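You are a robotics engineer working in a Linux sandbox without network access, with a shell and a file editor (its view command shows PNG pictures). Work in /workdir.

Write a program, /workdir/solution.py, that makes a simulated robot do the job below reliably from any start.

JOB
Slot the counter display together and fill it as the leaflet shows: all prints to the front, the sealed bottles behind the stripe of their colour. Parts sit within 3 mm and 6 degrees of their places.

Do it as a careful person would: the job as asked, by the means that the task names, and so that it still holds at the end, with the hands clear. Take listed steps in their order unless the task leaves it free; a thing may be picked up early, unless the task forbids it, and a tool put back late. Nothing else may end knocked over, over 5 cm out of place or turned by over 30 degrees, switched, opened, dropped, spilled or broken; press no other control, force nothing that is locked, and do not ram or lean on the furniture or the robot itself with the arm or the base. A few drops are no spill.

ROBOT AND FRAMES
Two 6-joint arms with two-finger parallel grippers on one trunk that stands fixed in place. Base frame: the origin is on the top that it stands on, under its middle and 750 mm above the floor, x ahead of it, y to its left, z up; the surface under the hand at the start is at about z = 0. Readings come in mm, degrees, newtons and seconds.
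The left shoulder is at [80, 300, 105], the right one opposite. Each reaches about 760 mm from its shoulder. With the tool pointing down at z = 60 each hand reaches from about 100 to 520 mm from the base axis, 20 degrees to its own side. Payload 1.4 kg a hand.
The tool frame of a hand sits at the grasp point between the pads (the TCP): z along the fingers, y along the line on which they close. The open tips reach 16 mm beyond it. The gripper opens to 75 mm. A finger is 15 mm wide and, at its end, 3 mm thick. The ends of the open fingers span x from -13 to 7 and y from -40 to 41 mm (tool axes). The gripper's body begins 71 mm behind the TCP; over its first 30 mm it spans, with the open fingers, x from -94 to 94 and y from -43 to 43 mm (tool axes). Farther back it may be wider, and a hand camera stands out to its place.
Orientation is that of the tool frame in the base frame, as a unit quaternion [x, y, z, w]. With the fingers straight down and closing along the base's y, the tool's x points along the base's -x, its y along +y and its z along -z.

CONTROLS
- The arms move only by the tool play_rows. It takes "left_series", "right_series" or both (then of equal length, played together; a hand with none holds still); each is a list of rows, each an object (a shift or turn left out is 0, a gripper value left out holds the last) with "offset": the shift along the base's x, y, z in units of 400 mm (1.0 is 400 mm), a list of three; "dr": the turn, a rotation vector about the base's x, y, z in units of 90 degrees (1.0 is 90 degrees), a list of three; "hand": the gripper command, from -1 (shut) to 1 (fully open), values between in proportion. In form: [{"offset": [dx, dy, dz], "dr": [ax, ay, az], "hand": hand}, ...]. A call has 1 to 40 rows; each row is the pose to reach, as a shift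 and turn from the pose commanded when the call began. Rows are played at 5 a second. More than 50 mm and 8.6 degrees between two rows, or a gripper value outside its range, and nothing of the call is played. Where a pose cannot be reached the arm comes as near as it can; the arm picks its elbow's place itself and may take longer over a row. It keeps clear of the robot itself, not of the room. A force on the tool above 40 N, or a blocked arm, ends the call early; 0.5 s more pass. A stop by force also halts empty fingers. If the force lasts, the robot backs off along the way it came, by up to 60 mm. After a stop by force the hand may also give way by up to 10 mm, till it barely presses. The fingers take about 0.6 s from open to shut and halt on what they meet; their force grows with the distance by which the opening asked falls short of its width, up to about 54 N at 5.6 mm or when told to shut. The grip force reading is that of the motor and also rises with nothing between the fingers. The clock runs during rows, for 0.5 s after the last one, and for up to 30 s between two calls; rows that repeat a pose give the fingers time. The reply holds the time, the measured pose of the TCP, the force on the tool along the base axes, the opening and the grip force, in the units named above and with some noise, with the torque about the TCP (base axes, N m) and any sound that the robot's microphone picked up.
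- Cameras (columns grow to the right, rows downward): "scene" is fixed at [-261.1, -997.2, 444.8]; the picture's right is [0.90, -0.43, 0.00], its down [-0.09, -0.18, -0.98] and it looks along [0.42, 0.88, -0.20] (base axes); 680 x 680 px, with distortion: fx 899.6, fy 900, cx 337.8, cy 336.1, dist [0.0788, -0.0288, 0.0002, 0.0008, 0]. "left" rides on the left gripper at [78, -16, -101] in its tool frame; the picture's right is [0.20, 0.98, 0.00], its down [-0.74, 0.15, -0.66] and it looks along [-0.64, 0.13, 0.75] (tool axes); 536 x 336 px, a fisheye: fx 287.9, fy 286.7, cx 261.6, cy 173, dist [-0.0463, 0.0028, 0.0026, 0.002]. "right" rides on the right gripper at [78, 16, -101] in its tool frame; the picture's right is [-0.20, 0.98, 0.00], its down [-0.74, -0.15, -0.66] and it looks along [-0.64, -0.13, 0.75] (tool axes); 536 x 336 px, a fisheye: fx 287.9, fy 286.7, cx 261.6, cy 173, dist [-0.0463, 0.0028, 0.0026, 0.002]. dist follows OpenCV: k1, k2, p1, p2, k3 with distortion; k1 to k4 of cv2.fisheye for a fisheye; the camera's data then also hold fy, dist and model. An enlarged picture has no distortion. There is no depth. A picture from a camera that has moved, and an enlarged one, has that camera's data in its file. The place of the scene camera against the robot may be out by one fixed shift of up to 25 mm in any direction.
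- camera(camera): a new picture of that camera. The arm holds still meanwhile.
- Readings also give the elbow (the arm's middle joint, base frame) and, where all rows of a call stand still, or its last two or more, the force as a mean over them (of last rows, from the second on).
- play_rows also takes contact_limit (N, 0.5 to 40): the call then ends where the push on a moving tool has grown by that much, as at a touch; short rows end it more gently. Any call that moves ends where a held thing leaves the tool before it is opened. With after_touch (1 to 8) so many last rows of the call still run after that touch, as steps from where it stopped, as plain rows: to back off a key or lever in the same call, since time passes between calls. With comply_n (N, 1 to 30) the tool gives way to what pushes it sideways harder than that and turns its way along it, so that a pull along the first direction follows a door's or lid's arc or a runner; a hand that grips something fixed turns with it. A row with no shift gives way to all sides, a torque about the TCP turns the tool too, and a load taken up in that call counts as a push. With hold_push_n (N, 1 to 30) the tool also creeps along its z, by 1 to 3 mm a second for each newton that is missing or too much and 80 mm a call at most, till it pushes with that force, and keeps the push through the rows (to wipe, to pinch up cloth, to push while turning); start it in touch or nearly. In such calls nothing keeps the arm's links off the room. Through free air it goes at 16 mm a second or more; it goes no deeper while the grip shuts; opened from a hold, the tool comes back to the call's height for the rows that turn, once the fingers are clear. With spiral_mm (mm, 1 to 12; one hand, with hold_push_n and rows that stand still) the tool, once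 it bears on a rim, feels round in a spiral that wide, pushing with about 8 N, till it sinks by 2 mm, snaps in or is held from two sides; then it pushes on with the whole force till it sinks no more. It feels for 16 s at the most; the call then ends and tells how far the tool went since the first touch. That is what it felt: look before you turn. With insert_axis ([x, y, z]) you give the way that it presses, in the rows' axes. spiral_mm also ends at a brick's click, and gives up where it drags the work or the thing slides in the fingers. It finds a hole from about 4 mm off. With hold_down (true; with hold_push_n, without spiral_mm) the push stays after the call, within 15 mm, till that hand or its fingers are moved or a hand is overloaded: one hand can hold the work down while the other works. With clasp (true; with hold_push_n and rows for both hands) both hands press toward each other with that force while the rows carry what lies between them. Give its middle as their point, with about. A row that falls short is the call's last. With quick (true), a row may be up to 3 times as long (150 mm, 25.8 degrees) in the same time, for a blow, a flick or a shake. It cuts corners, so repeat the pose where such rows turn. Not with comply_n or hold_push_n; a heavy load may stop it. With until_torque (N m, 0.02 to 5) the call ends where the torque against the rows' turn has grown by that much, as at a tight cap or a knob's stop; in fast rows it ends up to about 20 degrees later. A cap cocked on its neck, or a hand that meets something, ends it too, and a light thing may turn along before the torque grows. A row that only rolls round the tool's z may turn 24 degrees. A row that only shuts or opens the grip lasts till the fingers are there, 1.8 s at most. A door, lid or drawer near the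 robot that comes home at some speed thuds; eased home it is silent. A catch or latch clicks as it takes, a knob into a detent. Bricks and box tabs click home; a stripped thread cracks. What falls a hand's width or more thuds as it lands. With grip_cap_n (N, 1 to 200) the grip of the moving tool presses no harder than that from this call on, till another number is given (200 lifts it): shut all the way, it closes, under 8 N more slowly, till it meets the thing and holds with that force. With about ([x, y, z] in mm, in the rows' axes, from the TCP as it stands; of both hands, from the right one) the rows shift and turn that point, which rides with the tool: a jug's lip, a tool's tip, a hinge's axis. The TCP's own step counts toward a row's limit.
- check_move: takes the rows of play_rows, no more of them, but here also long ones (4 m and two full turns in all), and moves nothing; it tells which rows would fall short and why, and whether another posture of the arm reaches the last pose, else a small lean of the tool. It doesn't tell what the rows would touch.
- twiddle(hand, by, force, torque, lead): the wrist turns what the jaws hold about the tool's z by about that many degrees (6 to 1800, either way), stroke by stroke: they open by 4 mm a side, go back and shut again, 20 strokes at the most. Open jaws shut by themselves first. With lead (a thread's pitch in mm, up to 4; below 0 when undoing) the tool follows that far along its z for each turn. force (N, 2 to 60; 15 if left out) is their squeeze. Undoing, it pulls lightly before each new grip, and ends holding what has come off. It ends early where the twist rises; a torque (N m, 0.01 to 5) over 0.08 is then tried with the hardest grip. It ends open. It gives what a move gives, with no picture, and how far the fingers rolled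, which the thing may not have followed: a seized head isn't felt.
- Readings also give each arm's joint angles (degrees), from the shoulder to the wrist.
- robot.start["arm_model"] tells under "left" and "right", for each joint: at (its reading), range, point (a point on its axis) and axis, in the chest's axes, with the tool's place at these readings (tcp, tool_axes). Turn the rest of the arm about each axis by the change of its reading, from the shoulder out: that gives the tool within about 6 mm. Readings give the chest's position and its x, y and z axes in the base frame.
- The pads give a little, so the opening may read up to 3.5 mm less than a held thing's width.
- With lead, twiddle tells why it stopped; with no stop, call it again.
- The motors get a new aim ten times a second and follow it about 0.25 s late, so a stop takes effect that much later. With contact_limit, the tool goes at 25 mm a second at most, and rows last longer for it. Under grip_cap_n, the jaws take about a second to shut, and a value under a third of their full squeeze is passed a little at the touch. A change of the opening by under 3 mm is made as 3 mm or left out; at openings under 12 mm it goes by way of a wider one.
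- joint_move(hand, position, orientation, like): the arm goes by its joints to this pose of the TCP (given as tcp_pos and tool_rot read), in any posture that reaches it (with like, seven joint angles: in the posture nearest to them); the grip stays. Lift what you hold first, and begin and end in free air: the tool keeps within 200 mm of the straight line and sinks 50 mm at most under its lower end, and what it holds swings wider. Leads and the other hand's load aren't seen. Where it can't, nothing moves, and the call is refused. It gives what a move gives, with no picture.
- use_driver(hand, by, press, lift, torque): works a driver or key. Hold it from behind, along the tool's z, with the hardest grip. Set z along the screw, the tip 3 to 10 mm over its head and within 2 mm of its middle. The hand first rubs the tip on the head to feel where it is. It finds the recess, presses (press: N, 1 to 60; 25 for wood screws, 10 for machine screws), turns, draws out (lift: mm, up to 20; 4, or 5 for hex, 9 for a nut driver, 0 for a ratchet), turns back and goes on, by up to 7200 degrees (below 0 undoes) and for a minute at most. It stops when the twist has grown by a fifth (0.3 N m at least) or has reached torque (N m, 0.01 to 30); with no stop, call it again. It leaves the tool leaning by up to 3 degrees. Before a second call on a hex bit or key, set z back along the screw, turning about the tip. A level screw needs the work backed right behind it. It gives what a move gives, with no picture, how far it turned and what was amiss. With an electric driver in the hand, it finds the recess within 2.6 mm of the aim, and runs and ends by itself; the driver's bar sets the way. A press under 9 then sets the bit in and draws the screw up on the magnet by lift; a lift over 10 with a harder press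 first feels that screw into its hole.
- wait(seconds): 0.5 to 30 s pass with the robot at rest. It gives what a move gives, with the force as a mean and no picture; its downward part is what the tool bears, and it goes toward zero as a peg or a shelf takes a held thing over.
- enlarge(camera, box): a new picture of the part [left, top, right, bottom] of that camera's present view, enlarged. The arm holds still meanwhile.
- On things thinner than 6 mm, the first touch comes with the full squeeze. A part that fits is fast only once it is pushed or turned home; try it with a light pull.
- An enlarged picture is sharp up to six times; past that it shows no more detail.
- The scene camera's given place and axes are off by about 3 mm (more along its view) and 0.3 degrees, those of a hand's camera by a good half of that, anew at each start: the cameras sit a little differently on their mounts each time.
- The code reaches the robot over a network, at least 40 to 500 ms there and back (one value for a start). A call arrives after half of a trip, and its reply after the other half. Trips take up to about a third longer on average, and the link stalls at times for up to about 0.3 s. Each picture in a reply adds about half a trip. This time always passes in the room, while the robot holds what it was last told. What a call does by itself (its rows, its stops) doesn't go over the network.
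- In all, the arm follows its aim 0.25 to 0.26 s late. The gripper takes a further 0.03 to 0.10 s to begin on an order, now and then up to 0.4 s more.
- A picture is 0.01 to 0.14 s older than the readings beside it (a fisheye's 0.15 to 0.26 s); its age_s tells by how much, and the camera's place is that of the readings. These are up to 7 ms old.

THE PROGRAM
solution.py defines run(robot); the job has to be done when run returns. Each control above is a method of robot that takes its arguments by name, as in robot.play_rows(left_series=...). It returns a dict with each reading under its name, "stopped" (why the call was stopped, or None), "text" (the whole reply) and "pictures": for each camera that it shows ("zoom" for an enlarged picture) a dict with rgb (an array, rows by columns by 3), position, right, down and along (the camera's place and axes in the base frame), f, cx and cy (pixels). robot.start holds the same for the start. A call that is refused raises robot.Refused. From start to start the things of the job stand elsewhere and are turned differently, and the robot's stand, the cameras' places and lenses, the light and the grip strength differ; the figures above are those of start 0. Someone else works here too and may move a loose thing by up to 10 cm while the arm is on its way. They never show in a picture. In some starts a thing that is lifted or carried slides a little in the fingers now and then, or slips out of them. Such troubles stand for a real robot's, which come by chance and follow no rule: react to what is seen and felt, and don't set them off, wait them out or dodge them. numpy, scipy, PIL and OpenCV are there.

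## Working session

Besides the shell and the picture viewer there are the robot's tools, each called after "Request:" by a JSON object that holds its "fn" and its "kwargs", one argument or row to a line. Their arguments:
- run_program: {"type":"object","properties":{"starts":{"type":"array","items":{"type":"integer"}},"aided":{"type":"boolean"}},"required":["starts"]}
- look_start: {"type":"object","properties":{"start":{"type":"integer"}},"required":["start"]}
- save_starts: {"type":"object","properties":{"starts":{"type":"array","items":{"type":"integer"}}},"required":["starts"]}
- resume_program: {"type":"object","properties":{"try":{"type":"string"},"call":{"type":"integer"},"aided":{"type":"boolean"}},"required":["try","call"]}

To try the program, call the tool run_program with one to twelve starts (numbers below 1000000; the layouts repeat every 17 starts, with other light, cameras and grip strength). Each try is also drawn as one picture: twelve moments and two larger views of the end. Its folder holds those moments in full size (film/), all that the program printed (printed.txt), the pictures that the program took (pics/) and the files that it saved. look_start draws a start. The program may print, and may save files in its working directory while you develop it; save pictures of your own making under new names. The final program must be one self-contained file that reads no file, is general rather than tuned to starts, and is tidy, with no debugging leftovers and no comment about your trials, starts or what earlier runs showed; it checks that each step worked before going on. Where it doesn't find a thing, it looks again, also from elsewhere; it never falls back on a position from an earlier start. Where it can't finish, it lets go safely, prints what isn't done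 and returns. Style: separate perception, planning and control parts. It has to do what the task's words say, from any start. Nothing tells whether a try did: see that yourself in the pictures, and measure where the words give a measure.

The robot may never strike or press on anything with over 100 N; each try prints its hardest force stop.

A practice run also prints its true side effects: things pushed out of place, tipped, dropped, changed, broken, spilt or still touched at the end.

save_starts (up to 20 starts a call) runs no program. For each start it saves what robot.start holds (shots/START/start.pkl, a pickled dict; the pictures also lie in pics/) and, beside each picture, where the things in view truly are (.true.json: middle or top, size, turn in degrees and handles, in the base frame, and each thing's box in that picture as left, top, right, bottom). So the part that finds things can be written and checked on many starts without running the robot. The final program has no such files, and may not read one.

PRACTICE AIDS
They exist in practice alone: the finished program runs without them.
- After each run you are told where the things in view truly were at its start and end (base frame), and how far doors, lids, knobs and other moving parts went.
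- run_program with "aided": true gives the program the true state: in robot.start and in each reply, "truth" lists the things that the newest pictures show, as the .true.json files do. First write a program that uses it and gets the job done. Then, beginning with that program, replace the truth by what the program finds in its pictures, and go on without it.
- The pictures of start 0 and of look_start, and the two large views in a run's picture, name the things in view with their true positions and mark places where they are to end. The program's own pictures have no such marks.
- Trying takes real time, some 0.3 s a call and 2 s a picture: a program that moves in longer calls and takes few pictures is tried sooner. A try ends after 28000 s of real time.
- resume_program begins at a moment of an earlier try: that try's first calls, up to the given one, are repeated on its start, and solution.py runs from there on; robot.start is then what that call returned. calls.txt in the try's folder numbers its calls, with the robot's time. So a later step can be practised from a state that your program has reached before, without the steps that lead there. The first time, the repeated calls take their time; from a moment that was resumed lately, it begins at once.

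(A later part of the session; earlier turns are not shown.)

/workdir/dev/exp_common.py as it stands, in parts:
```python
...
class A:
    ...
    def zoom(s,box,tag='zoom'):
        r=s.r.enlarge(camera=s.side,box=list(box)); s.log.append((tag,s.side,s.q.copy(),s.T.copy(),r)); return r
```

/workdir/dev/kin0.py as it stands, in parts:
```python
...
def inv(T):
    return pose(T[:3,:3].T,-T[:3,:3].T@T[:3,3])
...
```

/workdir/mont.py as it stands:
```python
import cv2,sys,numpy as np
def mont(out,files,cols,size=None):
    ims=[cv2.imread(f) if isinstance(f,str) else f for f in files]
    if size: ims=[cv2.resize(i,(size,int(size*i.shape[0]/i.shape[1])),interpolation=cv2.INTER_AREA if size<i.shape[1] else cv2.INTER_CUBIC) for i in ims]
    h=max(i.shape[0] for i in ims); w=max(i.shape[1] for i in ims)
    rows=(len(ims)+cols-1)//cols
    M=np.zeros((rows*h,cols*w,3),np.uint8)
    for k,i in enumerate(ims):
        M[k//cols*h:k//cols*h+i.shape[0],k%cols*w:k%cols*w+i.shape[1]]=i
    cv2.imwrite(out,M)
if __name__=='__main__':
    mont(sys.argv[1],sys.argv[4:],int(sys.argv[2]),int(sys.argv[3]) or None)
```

Request:
{"fn": "run_program", "kwargs": {
  "starts": [2,4]
}}

```text
start 2: the program ran to its end; ended at 87 s after 71 calls; force stops 0; side effects: none; picture: runs/005_start2/film.png
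truly, at the start (base frame, mm): price ticket middle [234.0, 90.0, 24.0], turned -90.0 degrees; short divider middle [266.0, 90.0, 33.0], turned -90.0 degrees; short divider middle [300.0, 90.0, 33.0], turned -90.0 degrees; long divider middle [335.0, 90.0, 33.0], turned -90.0 degrees; striped front board middle [369.0, 90.0, 34.0], turned -90.0 degrees; sloped side board middle [403.0, 90.0, 51.0], turned -90.0 degrees; sloped side board middle [437.0, 90.0, 51.0], turned -90.0 degrees; tall sign board middle [474.0, 90.0, 101.0], turned -90.0 degrees; sealed lemon spray middle [355.0, 531.0, 64.0], turned 8.0 degrees; sealed mint spray middle [225.0, 512.0, 64.0], turned 58.0 degrees; sealed rose spray middle [300.0, 457.0, 64.0], turned 108.0 degrees; sealed lemon spray middle [234.0, 447.0, 64.0], turned 158.0 degrees; sealed mint spray middle [459.0, 425.0, 60.0], turned 144.0 degrees; sealed rose spray middle [290.0, 522.0, 64.0], turned -102.0 degrees; dust cap middle [395.0, -198.0, 112.0], turned 40.0 degrees; black spray button middle [395.0, -198.0, 113.0], slid to -0.0 (shut 0.0, open 6.0)
truly, at the end (base frame, mm): price ticket middle [234.0, 90.0, 24.0], turned -90.0 degrees; short divider middle [266.0, 90.0, 33.0], turned -90.0 degrees; short divider middle [300.0, 90.0, 33.0], turned -90.0 degrees; long divider middle [335.0, 90.0, 33.0], turned -90.0 degrees; striped front board middle [369.0, 90.0, 34.0], turned -90.0 degrees; sloped side board middle [403.0, 90.0, 51.0], turned -90.0 degrees; sloped side board middle [437.0, 90.0, 51.0], turned -90.0 degrees; tall sign board middle [474.0, 90.0, 101.0], turned -90.0 degrees; sealed lemon spray middle [355.0, 531.0, 64.0], turned 8.0 degrees; sealed mint spray middle [225.0, 512.0, 64.0],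 turned 58.0 degrees; sealed rose spray middle [300.0, 457.0, 64.0], turned 108.0 degrees; sealed lemon spray middle [234.0, 447.0, 64.0], turned 158.0 degrees; sealed mint spray middle [459.0, 425.0, 60.0], turned 144.0 degrees; sealed rose spray middle [290.0, 522.0, 64.0], turned -102.0 degrees; display base middle [283.0, 290.0, 26.0], turned -90.0 degrees; board rack middle [352.0, 90.0, 13.0], turned -90.0 degrees
truly, parts that move: black spray button slides from 0 (shut) to 6 (open) mm: -0 at the start, -0 to -0 on the way, -0 at the end

start 4: the program ran to its end; ended at 64 s after 71 calls; force stops 0; side effects: none; picture: runs/005_start4/film.png
truly, at the start (base frame, mm): price ticket middle [234.0, 90.0, 24.0], turned -90.0 degrees; short divider middle [266.0, 90.0, 33.0], turned -90.0 degrees; short divider middle [300.0, 90.0, 33.0], turned -90.0 degrees; long divider middle [335.0, 90.0, 33.0], turned -90.0 degrees; striped front board middle [369.0, 90.0, 34.0], turned -90.0 degrees; sloped side board middle [403.0, 90.0, 51.0], turned -90.0 degrees; sloped side board middle [437.0, 90.0, 51.0], turned -90.0 degrees; tall sign board middle [474.0, 90.0, 101.0], turned -90.0 degrees; sealed lemon spray middle [398.0, 518.0, 64.0], turned 0.0 degrees; sealed mint spray middle [266.0, 518.0, 64.0], turned 50.0 degrees; sealed rose spray middle [382.0, 439.0, 64.0], turned 167.0 degrees; sealed lemon spray middle [266.0, 452.0, 64.0], turned 150.0 degrees; sealed mint spray middle [457.0, 459.0, 60.0], turned 95.0 degrees; sealed rose spray middle [332.0, 518.0, 64.0], turned -110.0 degrees; dust cap middle [395.0, -198.0, 112.0], turned 40.0 degrees; black spray button middle [395.0, -198.0, 113.0], slid to -0.0 (shut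 0.0, open 6.0)
truly, at the end (base frame, mm): price ticket middle [234.0, 90.0, 24.0], turned -90.0 degrees; short divider middle [266.0, 90.0, 33.0], turned -90.0 degrees; short divider middle [300.0, 90.0, 33.0], turned -90.0 degrees; long divider middle [335.0, 90.0, 33.0], turned -90.0 degrees; striped front board middle [369.0, 90.0, 34.0], turned -90.0 degrees; sloped side board middle [403.0, 90.0, 51.0], turned -90.0 degrees; sloped side board middle [437.0, 90.0, 51.0], turned -90.0 degrees; tall sign board middle [474.0, 90.0, 101.0], turned -90.0 degrees; sealed lemon spray middle [398.0, 518.0, 64.0], turned 0.0 degrees; sealed mint spray middle [266.0, 518.0, 64.0], turned 50.0 degrees; sealed rose spray middle [382.0, 439.0, 64.0], turned 167.0 degrees; sealed lemon spray middle [266.0, 452.0, 64.0], turned 150.0 degrees; sealed mint spray middle [457.0, 459.0, 60.0], turned 95.0 degrees; sealed rose spray middle [332.0, 518.0, 64.0], turned -110.0 degrees; display base middle [283.0, 290.0, 26.0], turned -90.0 degrees; board rack middle [352.0, 90.0, 13.0], turned -90.0 degrees
truly, parts that move: black spray button slides from 0 (shut) to 6 (open) mm: -0 at the start, -0 to -0 on the way, -0 at the end
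```

```bash
cd /workdir; ls runs
```

```text
002_start1
003_start2
004_start2
005_start2
005_start4
```

```bash
cd /workdir; ls -la --time-style=full-iso runs/005_*/log.pkl runs/005*/ -d; python3 mont.py v/a.png 4 500 $(ls runs/005_start2/pics/*_left.png runs/005_start2/pics/*_right.png | sort | tail -n 21 | sed -n '3,4p;8,9p;13,21p' | head -12);  python3 mont.py v/b.png 4 500 $(ls runs/005_start2/pics/*zoom.png | tail -4)
```

```text
drwxr-xr-x 4 agent agent     4096 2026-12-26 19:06:07.773717808 +0000 runs/005_start2/
-rw-r--r-- 1 agent agent 32009169 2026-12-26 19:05:55.049718379 +0000 runs/005_start2/log.pkl
drwxr-xr-x 4 agent agent     4096 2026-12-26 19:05:34.585719298 +0000 runs/005_start4/
-rw-r--r-- 1 agent agent 32009133 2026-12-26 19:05:23.278478626 +0000 runs/005_start4/log.pkl
```

View /workdir/v/a.png

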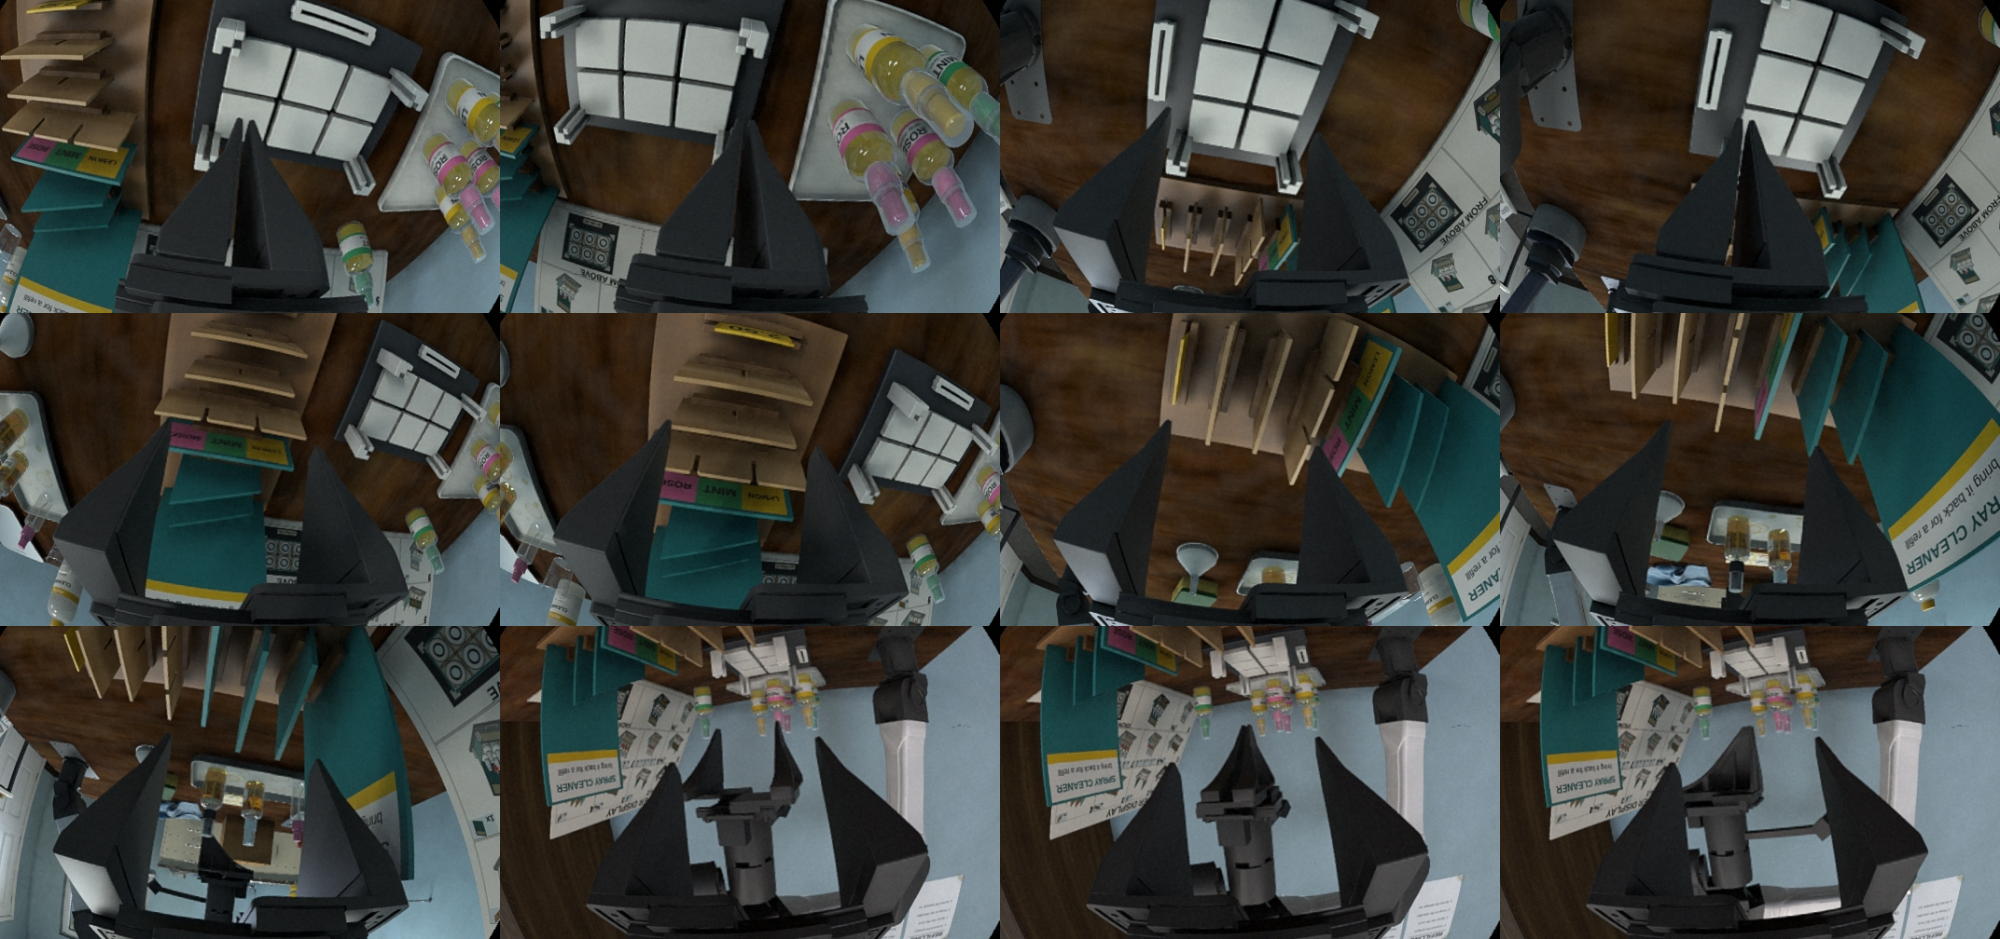

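View /workdir/v/b.png

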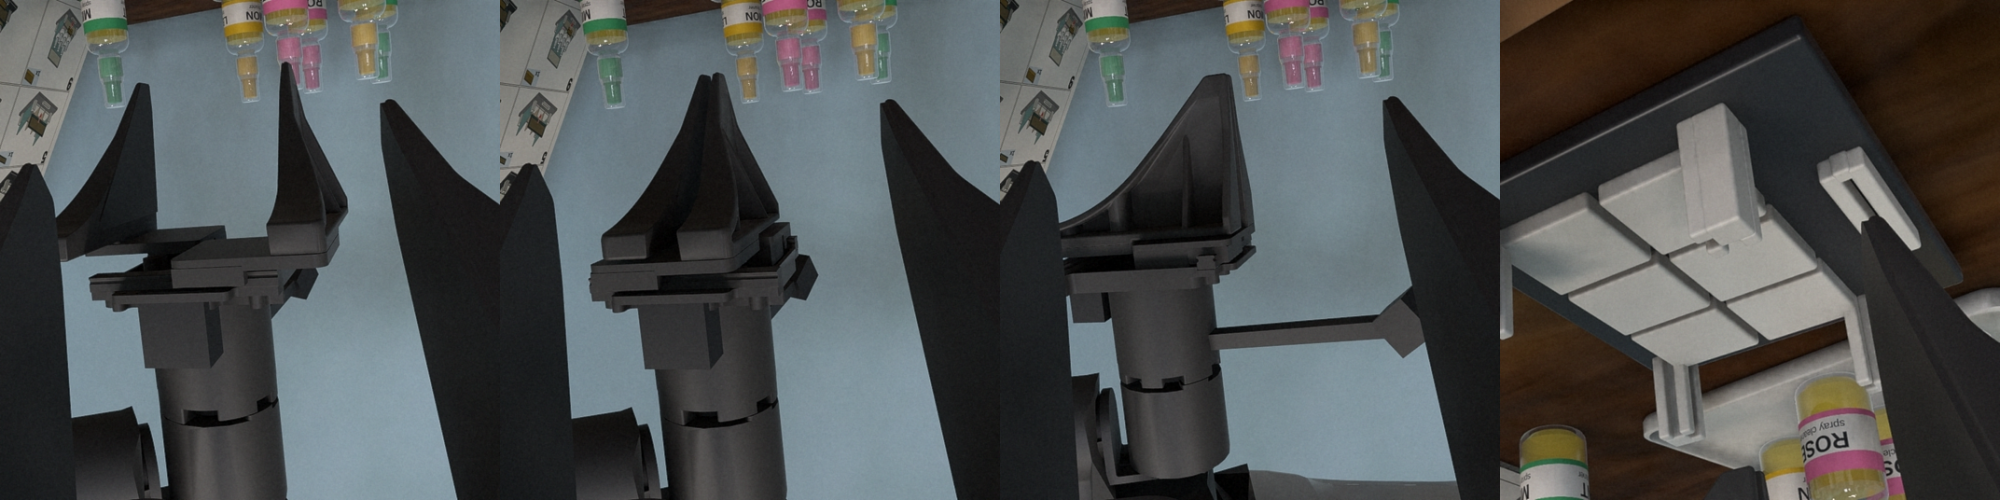

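```bash
cd /workdir; cat > dev/p1_geom.py <<'EOF'
"""Slots the counter display together and fills it, following its leaflet.

The file has four parts: geometry and the shapes of the things, perception, planning, and control.
Lengths are in mm and angles in degrees. A pose is a 4 x 4 matrix.
"""
import cv2
import numpy as np
from scipy.optimize import least_squares
from scipy.spatial import ConvexHull
from scipy.spatial.transform import Rotation

# ======================================================================================
# Geometry
# ======================================================================================

X, Y, Z = np.eye(3)


def pose(rotation=None, position=(0, 0, 0)):
    matrix = np.eye(4)
    if rotation is not None:
        matrix[:3, :3] = rotation
    matrix[:3, 3] = position
    return matrix


def shift(x=0.0, y=0.0, z=0.0):
    return pose(None, (x, y, z))


def turn(vector):
    """Rotation matrix of a rotation vector in degrees."""
    return cv2.Rodrigues(np.radians(np.asarray(vector, float)))[0]


def turn_vector(rotation):
    return np.degrees(Rotation.from_matrix(rotation).as_rotvec())


def flat_pose(x, y, yaw, z=0.0):
    return pose(turn(Z * yaw), (x, y, z))


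def yaw_of(matrix):
    return np.degrees(np.arctan2(matrix[1, 0], matrix[0, 0]))


def inverse(matrix):
    return pose(matrix[:3, :3].T, -matrix[:3, :3].T @ matrix[:3, 3])


def apply(matrix, points):
    return np.asarray(points, float) @ matrix[:3, :3].T + matrix[:3, 3]


def small_pose(six):
    return pose(turn(six[3:]), six[:3])


def six_of(matrix):
    return np.r_[matrix[:3, 3], turn_vector(matrix[:3, :3])]


def difference(goal, now):
    """Shift and turn, along the outer frame's axes, that lead from one pose to another."""
    return np.r_[goal[:3, 3] - now[:3, 3], turn_vector(goal[:3, :3] @ now[:3, :3].T)]


def moved(matrix, six):
    return pose(turn(six[3:]) @ matrix[:3, :3], matrix[:3, 3] + six[:3])


def unit(vectors):
    vectors = np.asarray(vectors, float)
    return vectors / np.maximum(np.linalg.norm(vectors, axis=-1, keepdims=True), 1e-9)


def wrap(angle, period=360.0):
    return (angle + period / 2) % period - period / 2


def tool_pose(position, yaw=0.0, lean=0.0):
    """Fingers down, then leaned so that they point toward the heading yaw."""
    return pose(turn(Z * yaw) @ turn(-Y * lean) @ np.diag([-1.0, 1.0, -1.0]), position)


class Solid:
    """A convex solid with rounded edges: its face planes, and its edges with the faces that meet there."""

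    def __init__(self, corners, colour, radius=0.0, tag=""):
        self.corners = np.asarray(corners, float)
        self.colour, self.radius, self.tag = colour, radius, tag
        planes = ConvexHull(self.corners).equations
        self.planes = planes[np.sort(np.unique(planes.round(4) + 0.0, axis=0, return_index=True)[1])]
        on_plane = np.abs(self.corners @ self.planes[:, :3].T + self.planes[:, 3]) < 1e-4
        self.edges = []
        for i in range(len(self.planes)):
            for j in range(i):
                ends = self.corners[on_plane[:, i] & on_plane[:, j]]
                if len(ends) == 2:
                    self.edges.append((ends[0], ends[1], self.planes[i, :3], self.planes[j, :3]))


def box(xs, ys, zs, colour, radius=0.0, tag=""):
    return Solid([(x, y, z) for x in xs for y in ys for z in zs], colour, radius, tag)


class Shape:
    """A rigid group of solids, with points spread along their edges."""

    def __init__(self, solids, spacing=3.0):
        self.solids = solids
        faces = max(len(solid.planes) for solid in solids)
        self.planes = np.array([np.resize(solid.planes, (faces, 4)) for solid in solids], np.float32)
        self.colours = np.array([solid.colour for solid in solids], float)
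        self.corners = np.vstack([solid.corners for solid in solids])
        rows = []
        for index, solid in enumerate(solids):
            for start, end, normal_a, normal_b in solid.edges:
                length = np.linalg.norm(end - start)
                margin = min(solid.radius + 0.7, 0.4 * length)
                count = max(2, round((length - 2 * margin) / spacing))
                for along in np.linspace(margin, length - margin, count):
                    tangent = (end - start) / length
                    rows.append(np.r_[start + along * tangent, tangent, normal_a, normal_b, solid.radius, index])
        rows = np.array(rows)
        self.points, self.tangents = rows[:, 0:3], rows[:, 3:6]
        self.normals_a, self.normals_b = rows[:, 6:9], rows[:, 9:12]
        self.radii, self.owners = rows[:, 12], rows[:, 13].astype(int)

    def cast(self, origin, directions):
        """For each ray: the distance to the first solid met (inf if none), that solid, and the face's normal."""
        normals = self.planes[..., :3]
        height = normals @ origin.astype(np.float32) + self.planes[..., 3]
        slope = (directions.astype(np.float32) @ normals.reshape(-1, 3).T).reshape(-1, *height.shape)
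        slope[np.abs(slope) < 1e-7] = 1e-7
        reach = -height / slope
        entries = np.where(slope < 0, reach, -np.inf)
        entry, leave = entries.max(axis=2), np.where(slope > 0, reach, np.inf).min(axis=2)
        entry = np.where((entry < leave) & (entry > 0), entry, np.inf)
        solid = entry.argmin(axis=1)
        rays = np.arange(len(directions))
        return entry[rays, solid], solid, normals[solid, entries[rays, solid].argmax(axis=1)]

    def outline(self, eye):
        """The edge points that face the eye, moved onto the rounding; with the side on which each looks outward."""
        sight = unit(eye - self.points)
        facing_a, facing_b = np.sum(sight * self.normals_a, 1), np.sum(sight * self.normals_b, 1)
        middle = self.normals_a + self.normals_b
        axis = self.points - middle * (self.radii / (1 + np.sum(self.normals_a * self.normals_b, 1)))[:, None]
        across = unit(np.cross(self.tangents, sight))
        across *= np.where(np.sum(across * middle, 1) < 0, -1, 1)[:, None]
        crease = np.minimum(facing_a, facing_b) > 0.03
        points = axis + self.radii[:, None] * np.where(crease[:, None], unit(middle), across)
        return points, across, crease, np.maximum(facing_a, facing_b) > 0.03

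EOF
cat > dev/p3_view.py <<'EOF'

# ======================================================================================
# Perception
# ======================================================================================

class View:
    """One picture with its lens. Points are given in the camera's frame: right, down, along."""

    def __init__(self, picture):
        self.rgb = np.asarray(picture["rgb"], np.float32)
        self.height, self.width = self.rgb.shape[:2]
        self.focal = np.array([picture["f"], picture.get("fy", picture["f"])], float)
        self.centre = np.array([picture["cx"], picture["cy"]], float)
        self.model = picture.get("model") if "dist" in picture else None
        self.dist = np.asarray(picture.get("dist", ()), float)
        axes = np.column_stack([picture["right"], picture["down"], picture["along"]])
        self.read_pose = pose(Rotation.from_matrix(axes).as_matrix(), picture["position"])
        self.smooth = cv2.GaussianBlur(self.rgb, (0, 0), 0.7)

    def project(self, points):
        x, y, z = np.moveaxis(np.asarray(points, float), -1, 0)
        if self.model == "fisheye":
            radius = np.maximum(np.hypot(x, y), 1e-9)
            angle = np.arctan2(radius, z)
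            bent = np.minimum(angle, 1.3) ** 2
            scale = angle * (1 + bent * np.polyval(self.dist[::-1], bent)) / radius
            x, y = x * scale, y * scale
        else:
            z = np.maximum(z, 1e-3)
            x, y = x / z, y / z
            if self.model is not None:
                k1, k2, p1, p2, k3 = self.dist
                r2 = np.minimum(x * x + y * y, 2.0)
                scale = 1 + r2 * (k1 + r2 * (k2 + r2 * k3))
                x, y = (x * scale + 2 * p1 * x * y + p2 * (r2 + 2 * x * x),
                        y * scale + p1 * (r2 + 2 * y * y) + 2 * p2 * x * y)
        return np.stack([x, y], -1) * self.focal + self.centre

    def contains(self, pixels, margin=2.0):
        return np.all((pixels >= margin) & (pixels <= np.array([self.width, self.height]) - 1 - margin), axis=-1)

    def sample(self, pixels, image=None):
        """Colours at an array (rows, columns, 2) of pixel places."""
        pixels = np.clip(pixels, -10, 5000).astype(np.float32)
        return cv2.remap(self.smooth if image is None else image, pixels[..., 0], pixels[..., 1],
                         cv2.INTER_LINEAR, borderMode=cv2.BORDER_REPLICATE)

EOF
cat > dev/t3.py <<'EOF'
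exec(open('/workdir/dev/p1_geom.py').read()); exec(open('/workdir/dev/p3_view.py').read())
import pickle
np.set_printoptions(precision=3,suppress=True,linewidth=200)
log=pickle.load(open('/workdir/runs/005_start2/log.pkl','rb'))
for e in log:
    if e[0]=='pic':
        v=View(e[4]['pictures'][e[1]]); print(e[1],six_of(inverse(e[3])@v.read_pose))
    if e[0]=='zoom':
        p=e[4]['pictures']['zoom']; 
print(p['f'],p['cx'],p['cy'])
EOF
python3 dev/t3.py | sed -n '1,4p;18,30p'
```

```text
left [  76.874  -15.958 -100.264  -34.304  -28.068   74.723]
left [  77.339  -16.31  -100.153  -34.33   -28.027   74.661]
left [  77.105  -16.104 -100.292  -34.302  -28.052   74.675]
left [  77.467  -16.291 -100.345  -34.37   -28.072   74.712]
right [  77.72    16.196 -100.798  -29.35   -36.394   96.754]
right [  77.895   16.295 -100.699  -29.349  -36.346   96.77 ]
right [  78.079   16.493 -100.615  -29.355  -36.274   96.791]
right [  76.963   16.506 -101.325  -29.382  -36.359   96.962]
985.9 116.4 426.4
```

```bash
cd /workdir; cat > dev/p4_edges.py <<'EOF'

class Matches:
    """Edge points of a shape, paired with the places where a picture shows them."""

    def __init__(self, view, index, points, pixels, normals, weights, sought):
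        self.view, self.index, self.points = view, index, points
        self.pixels, self.normals, self.weights, self.sought = pixels, normals, weights, sought

    def errors(self, placed):
        """How far, in pixels, each point misses its edge with the shape at that pose before the camera."""
        return np.sum((self.view.project(apply(placed, self.points)) - self.pixels) * self.normals, 1)


def trace(directions, bodies):
    """Distance and expected colour along rays from the camera, among bodies given as (shape, pose)."""
    distance = np.full(len(directions), np.inf)
    colour, shade = np.tile(np.array(TABLE, float), (len(directions), 1)), np.ones(len(directions))
    for shape, placed in bodies:
        reach, solid, normal = shape.cast(inverse(placed)[:3, 3], directions @ placed[:3, :3])
        nearer = reach < distance
        distance[nearer], colour[nearer] = reach[nearer], shape.colours[solid[nearer]]
        shade[nearer] = np.where(normal[nearer, 2] > 0.5, 1.0, 0.7)
    return distance, colour, shade


def match_edges(view, shape, placed, others, reach, only=None):
    """Looks for the shape's visible edges within reach pixels of where they are expected."""
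    points, across, crease, faces_eye = shape.outline(inverse(placed)[:3, 3])
    seen = apply(placed, points)
    pixels = view.project(seen)
    usable = faces_eye & (seen[:, 2] > 20) & view.contains(pixels, 3)
    index = np.flatnonzero(usable if only is None else usable & only)
    if len(index) == 0:
        return Matches(view, index, points[index], pixels[index], pixels[index], np.zeros(0), index)
    seen, pixels, outward = seen[index], pixels[index], across[index] @ placed[:3, :3].T
    distance = np.linalg.norm(seen, axis=1)
    gap = 0.5 * shape.radii[index, None] + 0.5
    bodies = [(shape, placed)] + list(others)
    depth_in, colour_in, shade_in = trace(unit(seen - gap * outward), bodies)
    depth_out, colour_out, shade_out = trace(unit(seen + gap * outward), bodies)
    clear = (depth_in > distance - 4) & (depth_out > distance - 4)
    other_colour = np.abs(colour_out - colour_in).max(axis=1) > 1
    contrast = colour_out * shade_out[:, None] - colour_in * shade_in[:, None]
    step = view.project(seen + 0.2 * shape.tangents[index] @ placed[:3, :3].T) - pixels
    along = unit(step)
    normals = np.column_stack([-along[:, 1], along[:, 0]])
    normals *= np.sign(np.sum((view.project(seen + 0.2 * outward) - pixels) * normals, 1))[:, None]
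    length = np.linalg.norm(step, axis=1) / 0.2 * distance / view.focal[0]
    keep = clear & (np.linalg.norm(contrast, axis=1) > 15) & (length > 0.25)
    index, pixels, along, normals = index[keep], pixels[keep], along[keep], normals[keep]
    if len(index) == 0:
        return Matches(view, index, points[index], pixels, normals, np.zeros(0), index)
    trust = np.where(other_colour[keep], 1.0, 0.4) * np.minimum(length[keep], 1.0) ** 0.5

    offsets = np.arange(-reach - 1, reach + 1.01, 0.5)
    line = pixels[:, None] + offsets[None, :, None] * normals[:, None]
    profile = sum(view.sample(line + k * along[:, None]) for k in (-1.2, 0.0, 1.2)) / 3
    rise = np.einsum("nsc,nc->ns", profile[:, 2:] - profile[:, :-2], unit(contrast[keep]))
    offsets = offsets[1:-1]
    peak = (rise[:, 1:-1] >= rise[:, :-2]) & (rise[:, 1:-1] > rise[:, 2:])
    best = 1 + np.argmax(peak * rise[:, 1:-1] * np.exp(-0.7 * (offsets[1:-1] / reach) ** 2), axis=1)
    rows = np.arange(len(index))
    before, top, after = rise[rows, best - 1], rise[rows, best], rise[rows, best + 1]
    found = peak[rows, best - 1] & (top > 2.0)
    place = offsets[best] + 0.25 * (after - before) / np.maximum(2 * top - before - after, 1e-6)
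    weights = trust * np.clip(top / 10, 0, 1)
    return Matches(view, index[found], points[index[found]], (pixels + place[:, None] * normals)[found],
                   normals[found], weights[found], index)


def solve_robustly(errors, weights, prior, start, scale, steps=4):
    """Gauss-Newton on errors(x), giving little weight to those beyond scale. Returns x and its covariance."""
    x = np.array(start, float)
    for _ in range(steps):
        now, pull = errors(x), prior(x)
        nudged = x + 1e-3 * np.eye(len(x))
        slope = np.column_stack([errors(other) - now for other in nudged]) / 1e-3
        pull_slope = np.column_stack([prior(other) - pull for other in nudged]) / 1e-3
        weight = weights ** 2 / (1 + (now / scale) ** 2) ** 2 / (2 * scale) ** 2
        normal = slope.T @ (slope * weight[:, None]) + pull_slope.T @ pull_slope
        x -= np.linalg.solve(normal, slope.T @ (weight * now) + pull_slope.T @ pull)
    return x, np.linalg.inv(normal)

EOF
cat > dev/basefit.py <<'EOF'
for f in ('p1_geom','p3_view','p4_edges'): exec(open(f'/workdir/dev/{f}.py').read())
import pickle,sys
np.set_printoptions(precision=2,suppress=True,linewidth=200)
TABLE=(60,38,20); WHITE=(190,195,190); PLATE=(40,45,52); GRIP=(35,35,38)
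P0=dict(px0=-84,px1=62,py=86,pz=6,pitch=45,tile=41,tz=14,rt=1.0,rp=1.0,rpl=1.5,hz=46,ix=43,iy=65.5,iw=5,slot=5,ow=5,b0=0,hx=-71,hs=4,hw=4,hy=30,hzz=14,he=4,hew=6,bx=0,by=0)
def base_shape(P,sp=2.5):
    g=type('P',(),P); S=[box((g.px0,g.px1),(-g.py,g.py),(0,g.pz),PLATE,g.rpl,'plate')]
    for i in (-.5,.5):
        for j in (-1,0,1):
            S.append(box((i*g.pitch-g.tile/2,i*g.pitch+g.tile/2),(j*g.pitch-g.tile/2,j*g.pitch+g.tile/2),(g.pz,g.tz),WHITE,g.rt,'tile'))
    for a in (-1,1):
        for b in (-1,1):
            def pb(x0,x1,y0,y1): S.append(box((a*x0,a*x1),(b*y0,b*y1),(g.pz,g.hz),WHITE,g.rp,'post'))
            pb(g.ix-g.iw,g.ix,g.iy-g.iw,g.iy)
            pb(g.ix+g.bx,g.ix+g.slot+g.ow,g.iy+g.by,g.iy+g.slot+g.ow)
            pb(g.ix-g.iw,g.ix+g.bx,g.iy+g.slot,g.iy+g.slot+g.ow)
            pb(g.ix+g.slot,g.ix+g.slot+g.ow,g.iy-g.iw,g.iy+g.by)
    for a in (-1,1):
        S.append(box((g.hx+a*g.hs/2,g.hx+a*(g.hs/2+g.hw)),(-g.hy,g.hy),(g.pz,g.hzz),WHITE,g.rp,'holder'))
        S.append(box((g.hx-g.hew/2,g.hx+g.hew/2),(a*(g.hy-g.he+g.b0),a*(g.hy+g.b0)),(g.pz,g.hzz),WHITE,g.rp,'holder'))
    return Shape(S,sp)
def fingers(opening):
    S=[]
    for s in (-1,1):
        y=opening/2-1
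        S.append(Solid([(x,s*yy,17) for x in(-10,8) for yy in (y,y+6)]+[(x,s*yy,-72) for x in (-90,22) for yy in (y,y+32)],GRIP))
    S.append(box((-94,45),(-45,45),(-101,-66),GRIP))
    return Shape(S,50)
def draw(view,ms,T,name=None,sc=2):
    im=cv2.resize(np.clip(view.rgb*1.3,0,255).astype(np.uint8)[...,::-1],None,fx=sc,fy=sc,interpolation=cv2.INTER_CUBIC)
    for m,T in zip(ms,T):
        if len(m.index)==0: continue
        p=view.project(apply(T,m.points)); e=m.errors(T)
        for a,b,ee in zip(p,m.pixels,e):
            cv2.circle(im,tuple(((a+.5)*sc*4-2).astype(int)),5,(0,255,0) if abs(ee)<0.7 else (0,0,255),-1,cv2.LINE_AA,2)
    if name: cv2.imwrite(name,im)
    return im
def fit(views,shape,T,others,reaches,sig=(20,20,20,6,6,6),only=None):
    T0=T; x=np.zeros(6)
    for r in reaches:
        ms=[match_edges(v,shape,T0@small_pose(x),others,r*v.focal[0]/288 if r>2 else max(r*v.focal[0]/288*.6,r),only) for v in views]
        x,C=solve_robustly(lambda x:np.concatenate([m.errors(T0@small_pose(x)) for m in ms]),np.concatenate([m.weights for m in ms]),lambda x:x/np.array(sig),x,max(0.5,r/2.5))
    return T0@small_pose(x),ms,C
def groups(path):
    log=pickle.load(open(path,'rb')); G=[]
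    for e in log:
        if e[0] in('mv','jm'): op=e[3][e[1]+'_opening']
        if e[0]=='pic': G.append(dict(side=e[1],q=e[2],T=e[3],views=[View(e[4]['pictures'][e[1]])],op=op))
        if e[0]=='zoom': G[-1]['views'].append(View(e[4]['pictures']['zoom']))
    return log[0][1],G
def find_base(v,z=14):
    gx,gy=np.mgrid[150:450:2.,100:450:2.]
    px=v.project(apply(inverse(v.read_pose),np.stack([gx,gy,gx*0+z],-1)))
    im=v.sample(px).min(2)*v.contains(px)
    tx,ty=np.mgrid[-56:57:2.,-78:79:2.]
    t=((abs(abs(tx)-22.5)<20.5)&(abs(ty)<65.5)&(abs(abs(ty)-22.5)>2)).astype(np.float32)
    r=cv2.matchTemplate(im.astype(np.float32),cv2.GaussianBlur(t,(0,0),1.5),cv2.TM_CCOEFF_NORMED)
    i,j=np.unravel_index(r.argmax(),r.shape); return 150+2*i+56,100+2*j+78,r.max()
if __name__=='__main__':
    B=base_shape(P0); out=[]
    for run in ('005_start2','005_start4'):
        st,G=groups(f'/workdir/runs/{run}/log.pkl')
        for k,g in enumerate(G[:12]):
            v=g['views'][0]; oth=[(fingers(g['op']),inverse(v.read_pose)@g['T'])]
            x,y,s=find_base(v)
            T,ms,C=fit(g['views'][:1],B,inverse(v.read_pose)@shift(x,y,0),oth,(10,8,6,4,3))
            T,ms,C=fit(g['views'],B,T,oth,(3,2,2))
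            e=np.concatenate([m.errors(T) for m in ms])
            print(k,x,y,'%.2f'%s,six_of(v.read_pose@T),len(e),'%.2f'%np.median(abs(e)))
            out.append((run,k,T))
            if run=='005_start2' and k in(1,7): draw(g['views'][1],ms[1:],[T],f'/workdir/v/f{k}.png',1.6)
    pickle.dump(out,open('/workdir/dev/baseT.pkl','wb'))
EOF
time python3 dev/basefit.py; python3 mont.py v/a.png 2 0 v/f1.png v/f7.png
```

```text
0 296 290 0.85 [293.73 289.42   7.01   0.13  -0.96  -0.69] 1539 0.54
1 294 288 0.82 [292.65 289.04   7.1    0.2   -0.86  -0.74] 1201 0.60
2 296 290 0.79 [293.25 288.27   6.7    0.18  -0.92  -0.87] 1165 0.47
3 294 288 0.83 [290.42 291.63   8.24   0.97  -0.46  -0.21] 1092 0.43
4 346 334 0.40 [341.72 333.82   4.95   0.54   1.22  -2.04] 354 1.00
5 360 324 0.34 [350.21 324.38   1.58  -1.48   3.16  -1.23] 276 0.83
6 298 288 0.71 [292.84 290.37   8.61   0.06  -0.77  -0.63] 1151 0.45
7 294 286 0.78 [293.58 291.46   8.83   0.62   0.91  -0.77] 1153 0.54
8 296 288 0.77 [294.86 290.25   6.76   0.01  -1.22  -0.45] 1256 0.62
9 246 220 0.39 [248.51 213.55 -10.15  -0.97  -5.21   3.1 ] 436 0.92
10 294 294 0.71 [293.06 289.61   8.31   0.03  -0.52  -0.41] 1276 0.57
11 294 312 0.60 [295.11 305.37   6.25   0.56  -0.55  -0.41] 676 0.55
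0 290 280 0.86 [287.83 280.14   3.69  -2.11   1.87  -2.1 ] 1570 0.57
1 292 284 0.85 [289.88 283.96   4.32  -2.01   1.66  -2.15] 1277 0.53
2 292 286 0.82 [290.99 286.72   2.2   -1.47   2.29  -2.33] 1245 0.50
3 292 282 0.82 [289.71 283.81   7.6   -1.89   1.46  -1.5 ] 1164 0.52
4 342 316 0.41 [345.02 317.14  -0.4   -4.06  -0.49  -0.04] 180 0.90
5 392 246 0.30 [386.37 244.37   7.39   1.19  -1.52   0.3 ] 162 0.68
6 292 282 0.73 [290.38 284.2    3.77  -1.46   1.84  -2.42] 1160 0.50
7 290 282 0.82 [289.02 285.68   3.62  -0.79   3.79  -2.06] 1202 0.52
8 290 284 0.78 [289.15 282.9   -0.11  -1.29   2.26  -2.03] 1212 0.57
9 294 234 0.41 [292.89 237.07   6.1   -2.93   1.61  -1.62] 695 0.34
10 290 286 0.64 [288.63 281.53   8.19  -3.2    1.66  -1.75] 1142 0.50
11 290 284 0.50 [290.11 280.54   7.21  -2.97   0.27  -1.88] 1085 0.73
real	0m9.753s
user	0m16.243s
sys	0m1.161s
```

View /workdir/v/a.png

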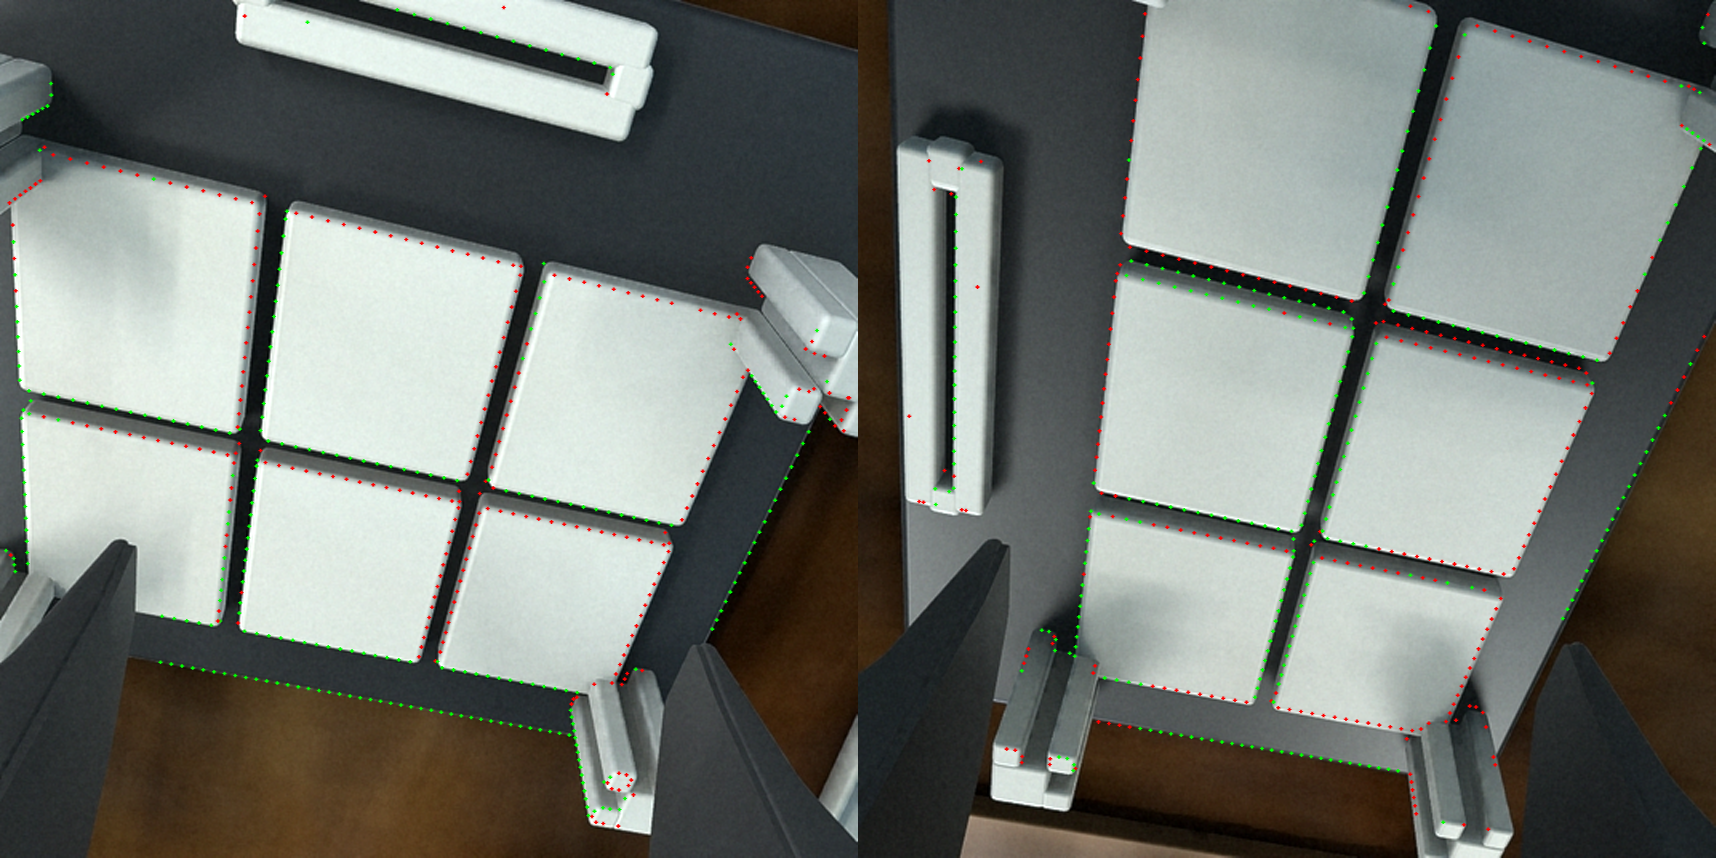

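```bash
cd /workdir; cat > dev/ba.py <<'EOF'
exec(open('/workdir/dev/basefit.py').read().split("if __name__")[0])
import json,glob
def load_pic(f):
    d=json.load(open(f.replace('.png','.json'))); d['rgb']=cv2.imread(f)[...,::-1].copy(); return View(d)
def bundle(make,P,free,data,reaches,sigp=3.0,only=None):
    "data: list of dict(views,T,others)"
    P=dict(P); Pi=dict(P)
    for r in reaches:
        S=make(P); n=len(free); H=np.eye(n)/sigp**2; gvec=np.array([(P[k]-Pi[k])/sigp**2 for k in free]); blocks=[]
        Sd=[]
        for k in free:
            for h in (1e-3,-1e-3):
                s=make({**P,k:P[k]+h})
                if len(s.points)==len(S.points) and np.abs(s.points-S.points).max()<.02: Sd.append((s,h)); break
            else: Sd.append(None)
        allE=[]
        for d in data:
            T=d['T']; ms=[match_edges(v,S,T,d['others'],max(2,r*v.focal[0]/600)) for v in d['views']]; d['ms']=ms
            eye=inverse(T)[:3,3]
            def err(S,T):
                pts=S.outline(eye)[0]
                return np.concatenate([np.sum((m.view.project(apply(T,pts[m.index]))-m.pixels)*m.normals,1) for m in ms])
            e=err(S,T); w=np.concatenate([m.weights for m in ms]); sc=np.concatenate([np.full(len(m.index),max(.5,r/3*m.view.focal[0]/600)) for m in ms])
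            w=w**2/(1+(e/sc)**2)**2/sc**2
            Jp=np.column_stack([(err(s[0],T)-e)/s[1] if s else e*0 for s in Sd]); Jt=np.column_stack([(err(S,T@small_pose(np.eye(6)[i]*1e-3))-e)/1e-3 for i in range(6)])
            A=Jt.T@(Jt*w[:,None])+np.eye(6)*.01; Bm=Jt.T@(Jp*w[:,None]); a=Jt.T@(w*e)
            H+=Jp.T@(Jp*w[:,None])-Bm.T@np.linalg.solve(A,Bm); gvec+=Jp.T@(w*e)-Bm.T@np.linalg.solve(A,a); blocks.append((A,Bm,a)); allE.append(np.median(abs(e)))
        dp=-np.linalg.solve(H,gvec)
        for k,v in zip(free,dp): P[k]+=v
        for d,(A,Bm,a) in zip(data,blocks): d['T']=d['T']@small_pose(-np.linalg.solve(A,a+Bm@dp))
    print(np.array(allE))
    print({k:round(float(P[k]),2) for k in P})
    return P
if __name__=='__main__':
    Ts={(r,k):T for r,k,T in pickle.load(open('/workdir/dev/baseT.pkl','rb'))}; data=[]
    for run in ('005_start2','005_start4'):
        st,G=groups(f'/workdir/runs/{run}/log.pkl')
        for k in (0,1,2,3,6,7,8,10):
            g=G[k]; data.append(dict(views=g['views'],T=Ts[run,k],others=[(fingers(g['op']),inverse(g['views'][0].read_pose)@g['T'])]))
    fs=sorted(glob.glob('/workdir/runs/003_start2/pics/*zoom.png')); vs=[load_pic(fs[i]) for i in (8,12,13,14,15)]
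    T,ms,C=fit(vs[:1],base_shape(P0),inverse(vs[0].read_pose)@shift(285,303,0),[],(3,2.5,2,2),sig=(20,20,20,.3,.3,.3))
    data.append(dict(views=vs,T=T,others=[]))
    free=[k for k in P0 if k not in('pitch','tz')]
    P=dict(P0,hx=-73,px0=-86)
    P=bundle(base_shape,P,free,data,(9,9,8,7,6,6,5,4,3,3,2,2,2))
    pickle.dump((P,[d['T'] for d in data]),open('/workdir/dev/baseP.pkl','wb'))
    for n,(i,j) in enumerate(((1,1),(-1,0))): draw(data[i]['views'][j],data[i]['ms'][j:j+1],[data[i]['T']],f'/workdir/v/f{n}.png',1.6 if i>0 else 1.26)
    for d in data: print(six_of(d['views'][0].read_pose@d['T']))
EOF
time python3 dev/ba.py; python3 mont.py v/a.png 2 0 v/f0.png v/f1.png
```

```text
[0.41 0.37 0.27 0.33 0.37 0.38 0.33 0.34 0.38 0.39 0.37 0.27 0.42 0.33 0.31 0.29 0.49]
{'px0': -82.02, 'px1': 62.11, 'py': 85.1, 'pz': 6.75, 'pitch': 45.0, 'tile': 41.09, 'tz': 14.0, 'rt': 1.09, 'rp': 1.0, 'rpl': 2.64, 'hz': 46.09, 'ix': 43.08, 'iy': 65.61, 'iw': 5.64, 'slot': 4.87, 'ow': 5.6, 'b0': 0.96, 'hx': -70.97, 'hs': 2.76, 'hw': 6.2, 'hy': 31.05, 'hzz': 14.13, 'he': 5.94, 'hew': 5.88, 'bx': -0.69, 'by': -0.77}
[292.71 289.53   8.68   0.31  -0.58  -0.6 ]
[291.83 289.17   8.25   0.44  -0.65  -0.52]
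[292.31 287.74   8.35   0.2   -0.55  -0.62]
[290.6  291.65   7.96   0.67  -0.43  -0.34]
[293.05 290.35   8.39   0.08  -0.57  -0.65]
[293.83 291.12   8.12  -0.27   0.24  -0.8 ]
[293.62 290.88   9.1   -0.2   -0.18  -0.61]
[293.09 289.73   8.2    0.76  -0.29  -0.31]
[287.04 280.31   5.11  -2.15   2.15  -2.06]
[289.1  283.98   5.78  -2.02   2.15  -2.07]
[289.95 286.13   4.03  -1.5    2.68  -2.08]
[289.17 283.87   8.27  -2.11   1.44  -1.75]
[290.41 284.2    3.65  -1.48   2.    -2.49]
[289.19 284.99   2.3   -1.78   3.27  -2.23]
[288.45 283.45   1.31  -1.45   2.81  -2.11]
[288.66 281.81   7.57  -2.32   1.81  -1.71]
[274.53 288.73  19.6    0.05  -0.14   0.19]
real	0m47.341s
user	1m8.731s
sys	0m1.339s
```

View /workdir/v/a.png

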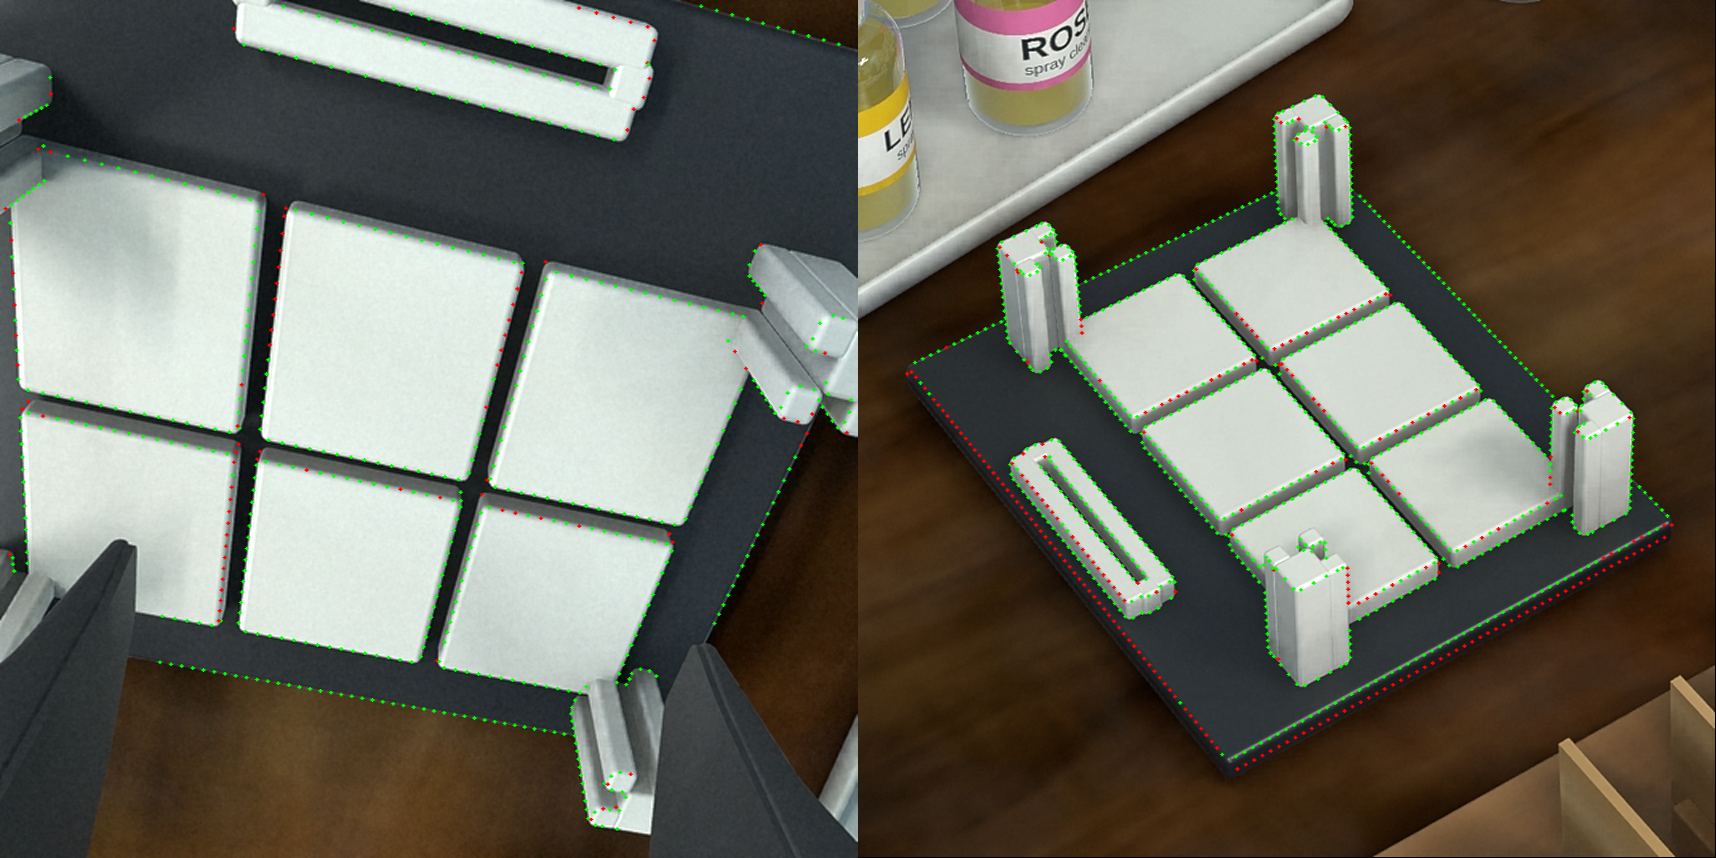

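```bash
cd /workdir; ls runs/005_start2/pics/*zoom.png | sed -n '13,16p'; python3 - <<'EOF'
import cv2,glob,numpy as np
from mont import mont
f=sorted(glob.glob('runs/005_start2/pics/*zoom.png'))
ims=[np.clip(cv2.imread(x)*1.8,0,255).astype(np.uint8) for x in (f[12],f[14],'runs/003_start2/pics/010_zoom.png')]
mont('v/a.png',ims,3,640)
EOF
```

```text
runs/005_start2/pics/050_zoom.png
runs/005_start2/pics/054_zoom.png
runs/005_start2/pics/058_zoom.png
runs/005_start2/pics/061_zoom.png
```

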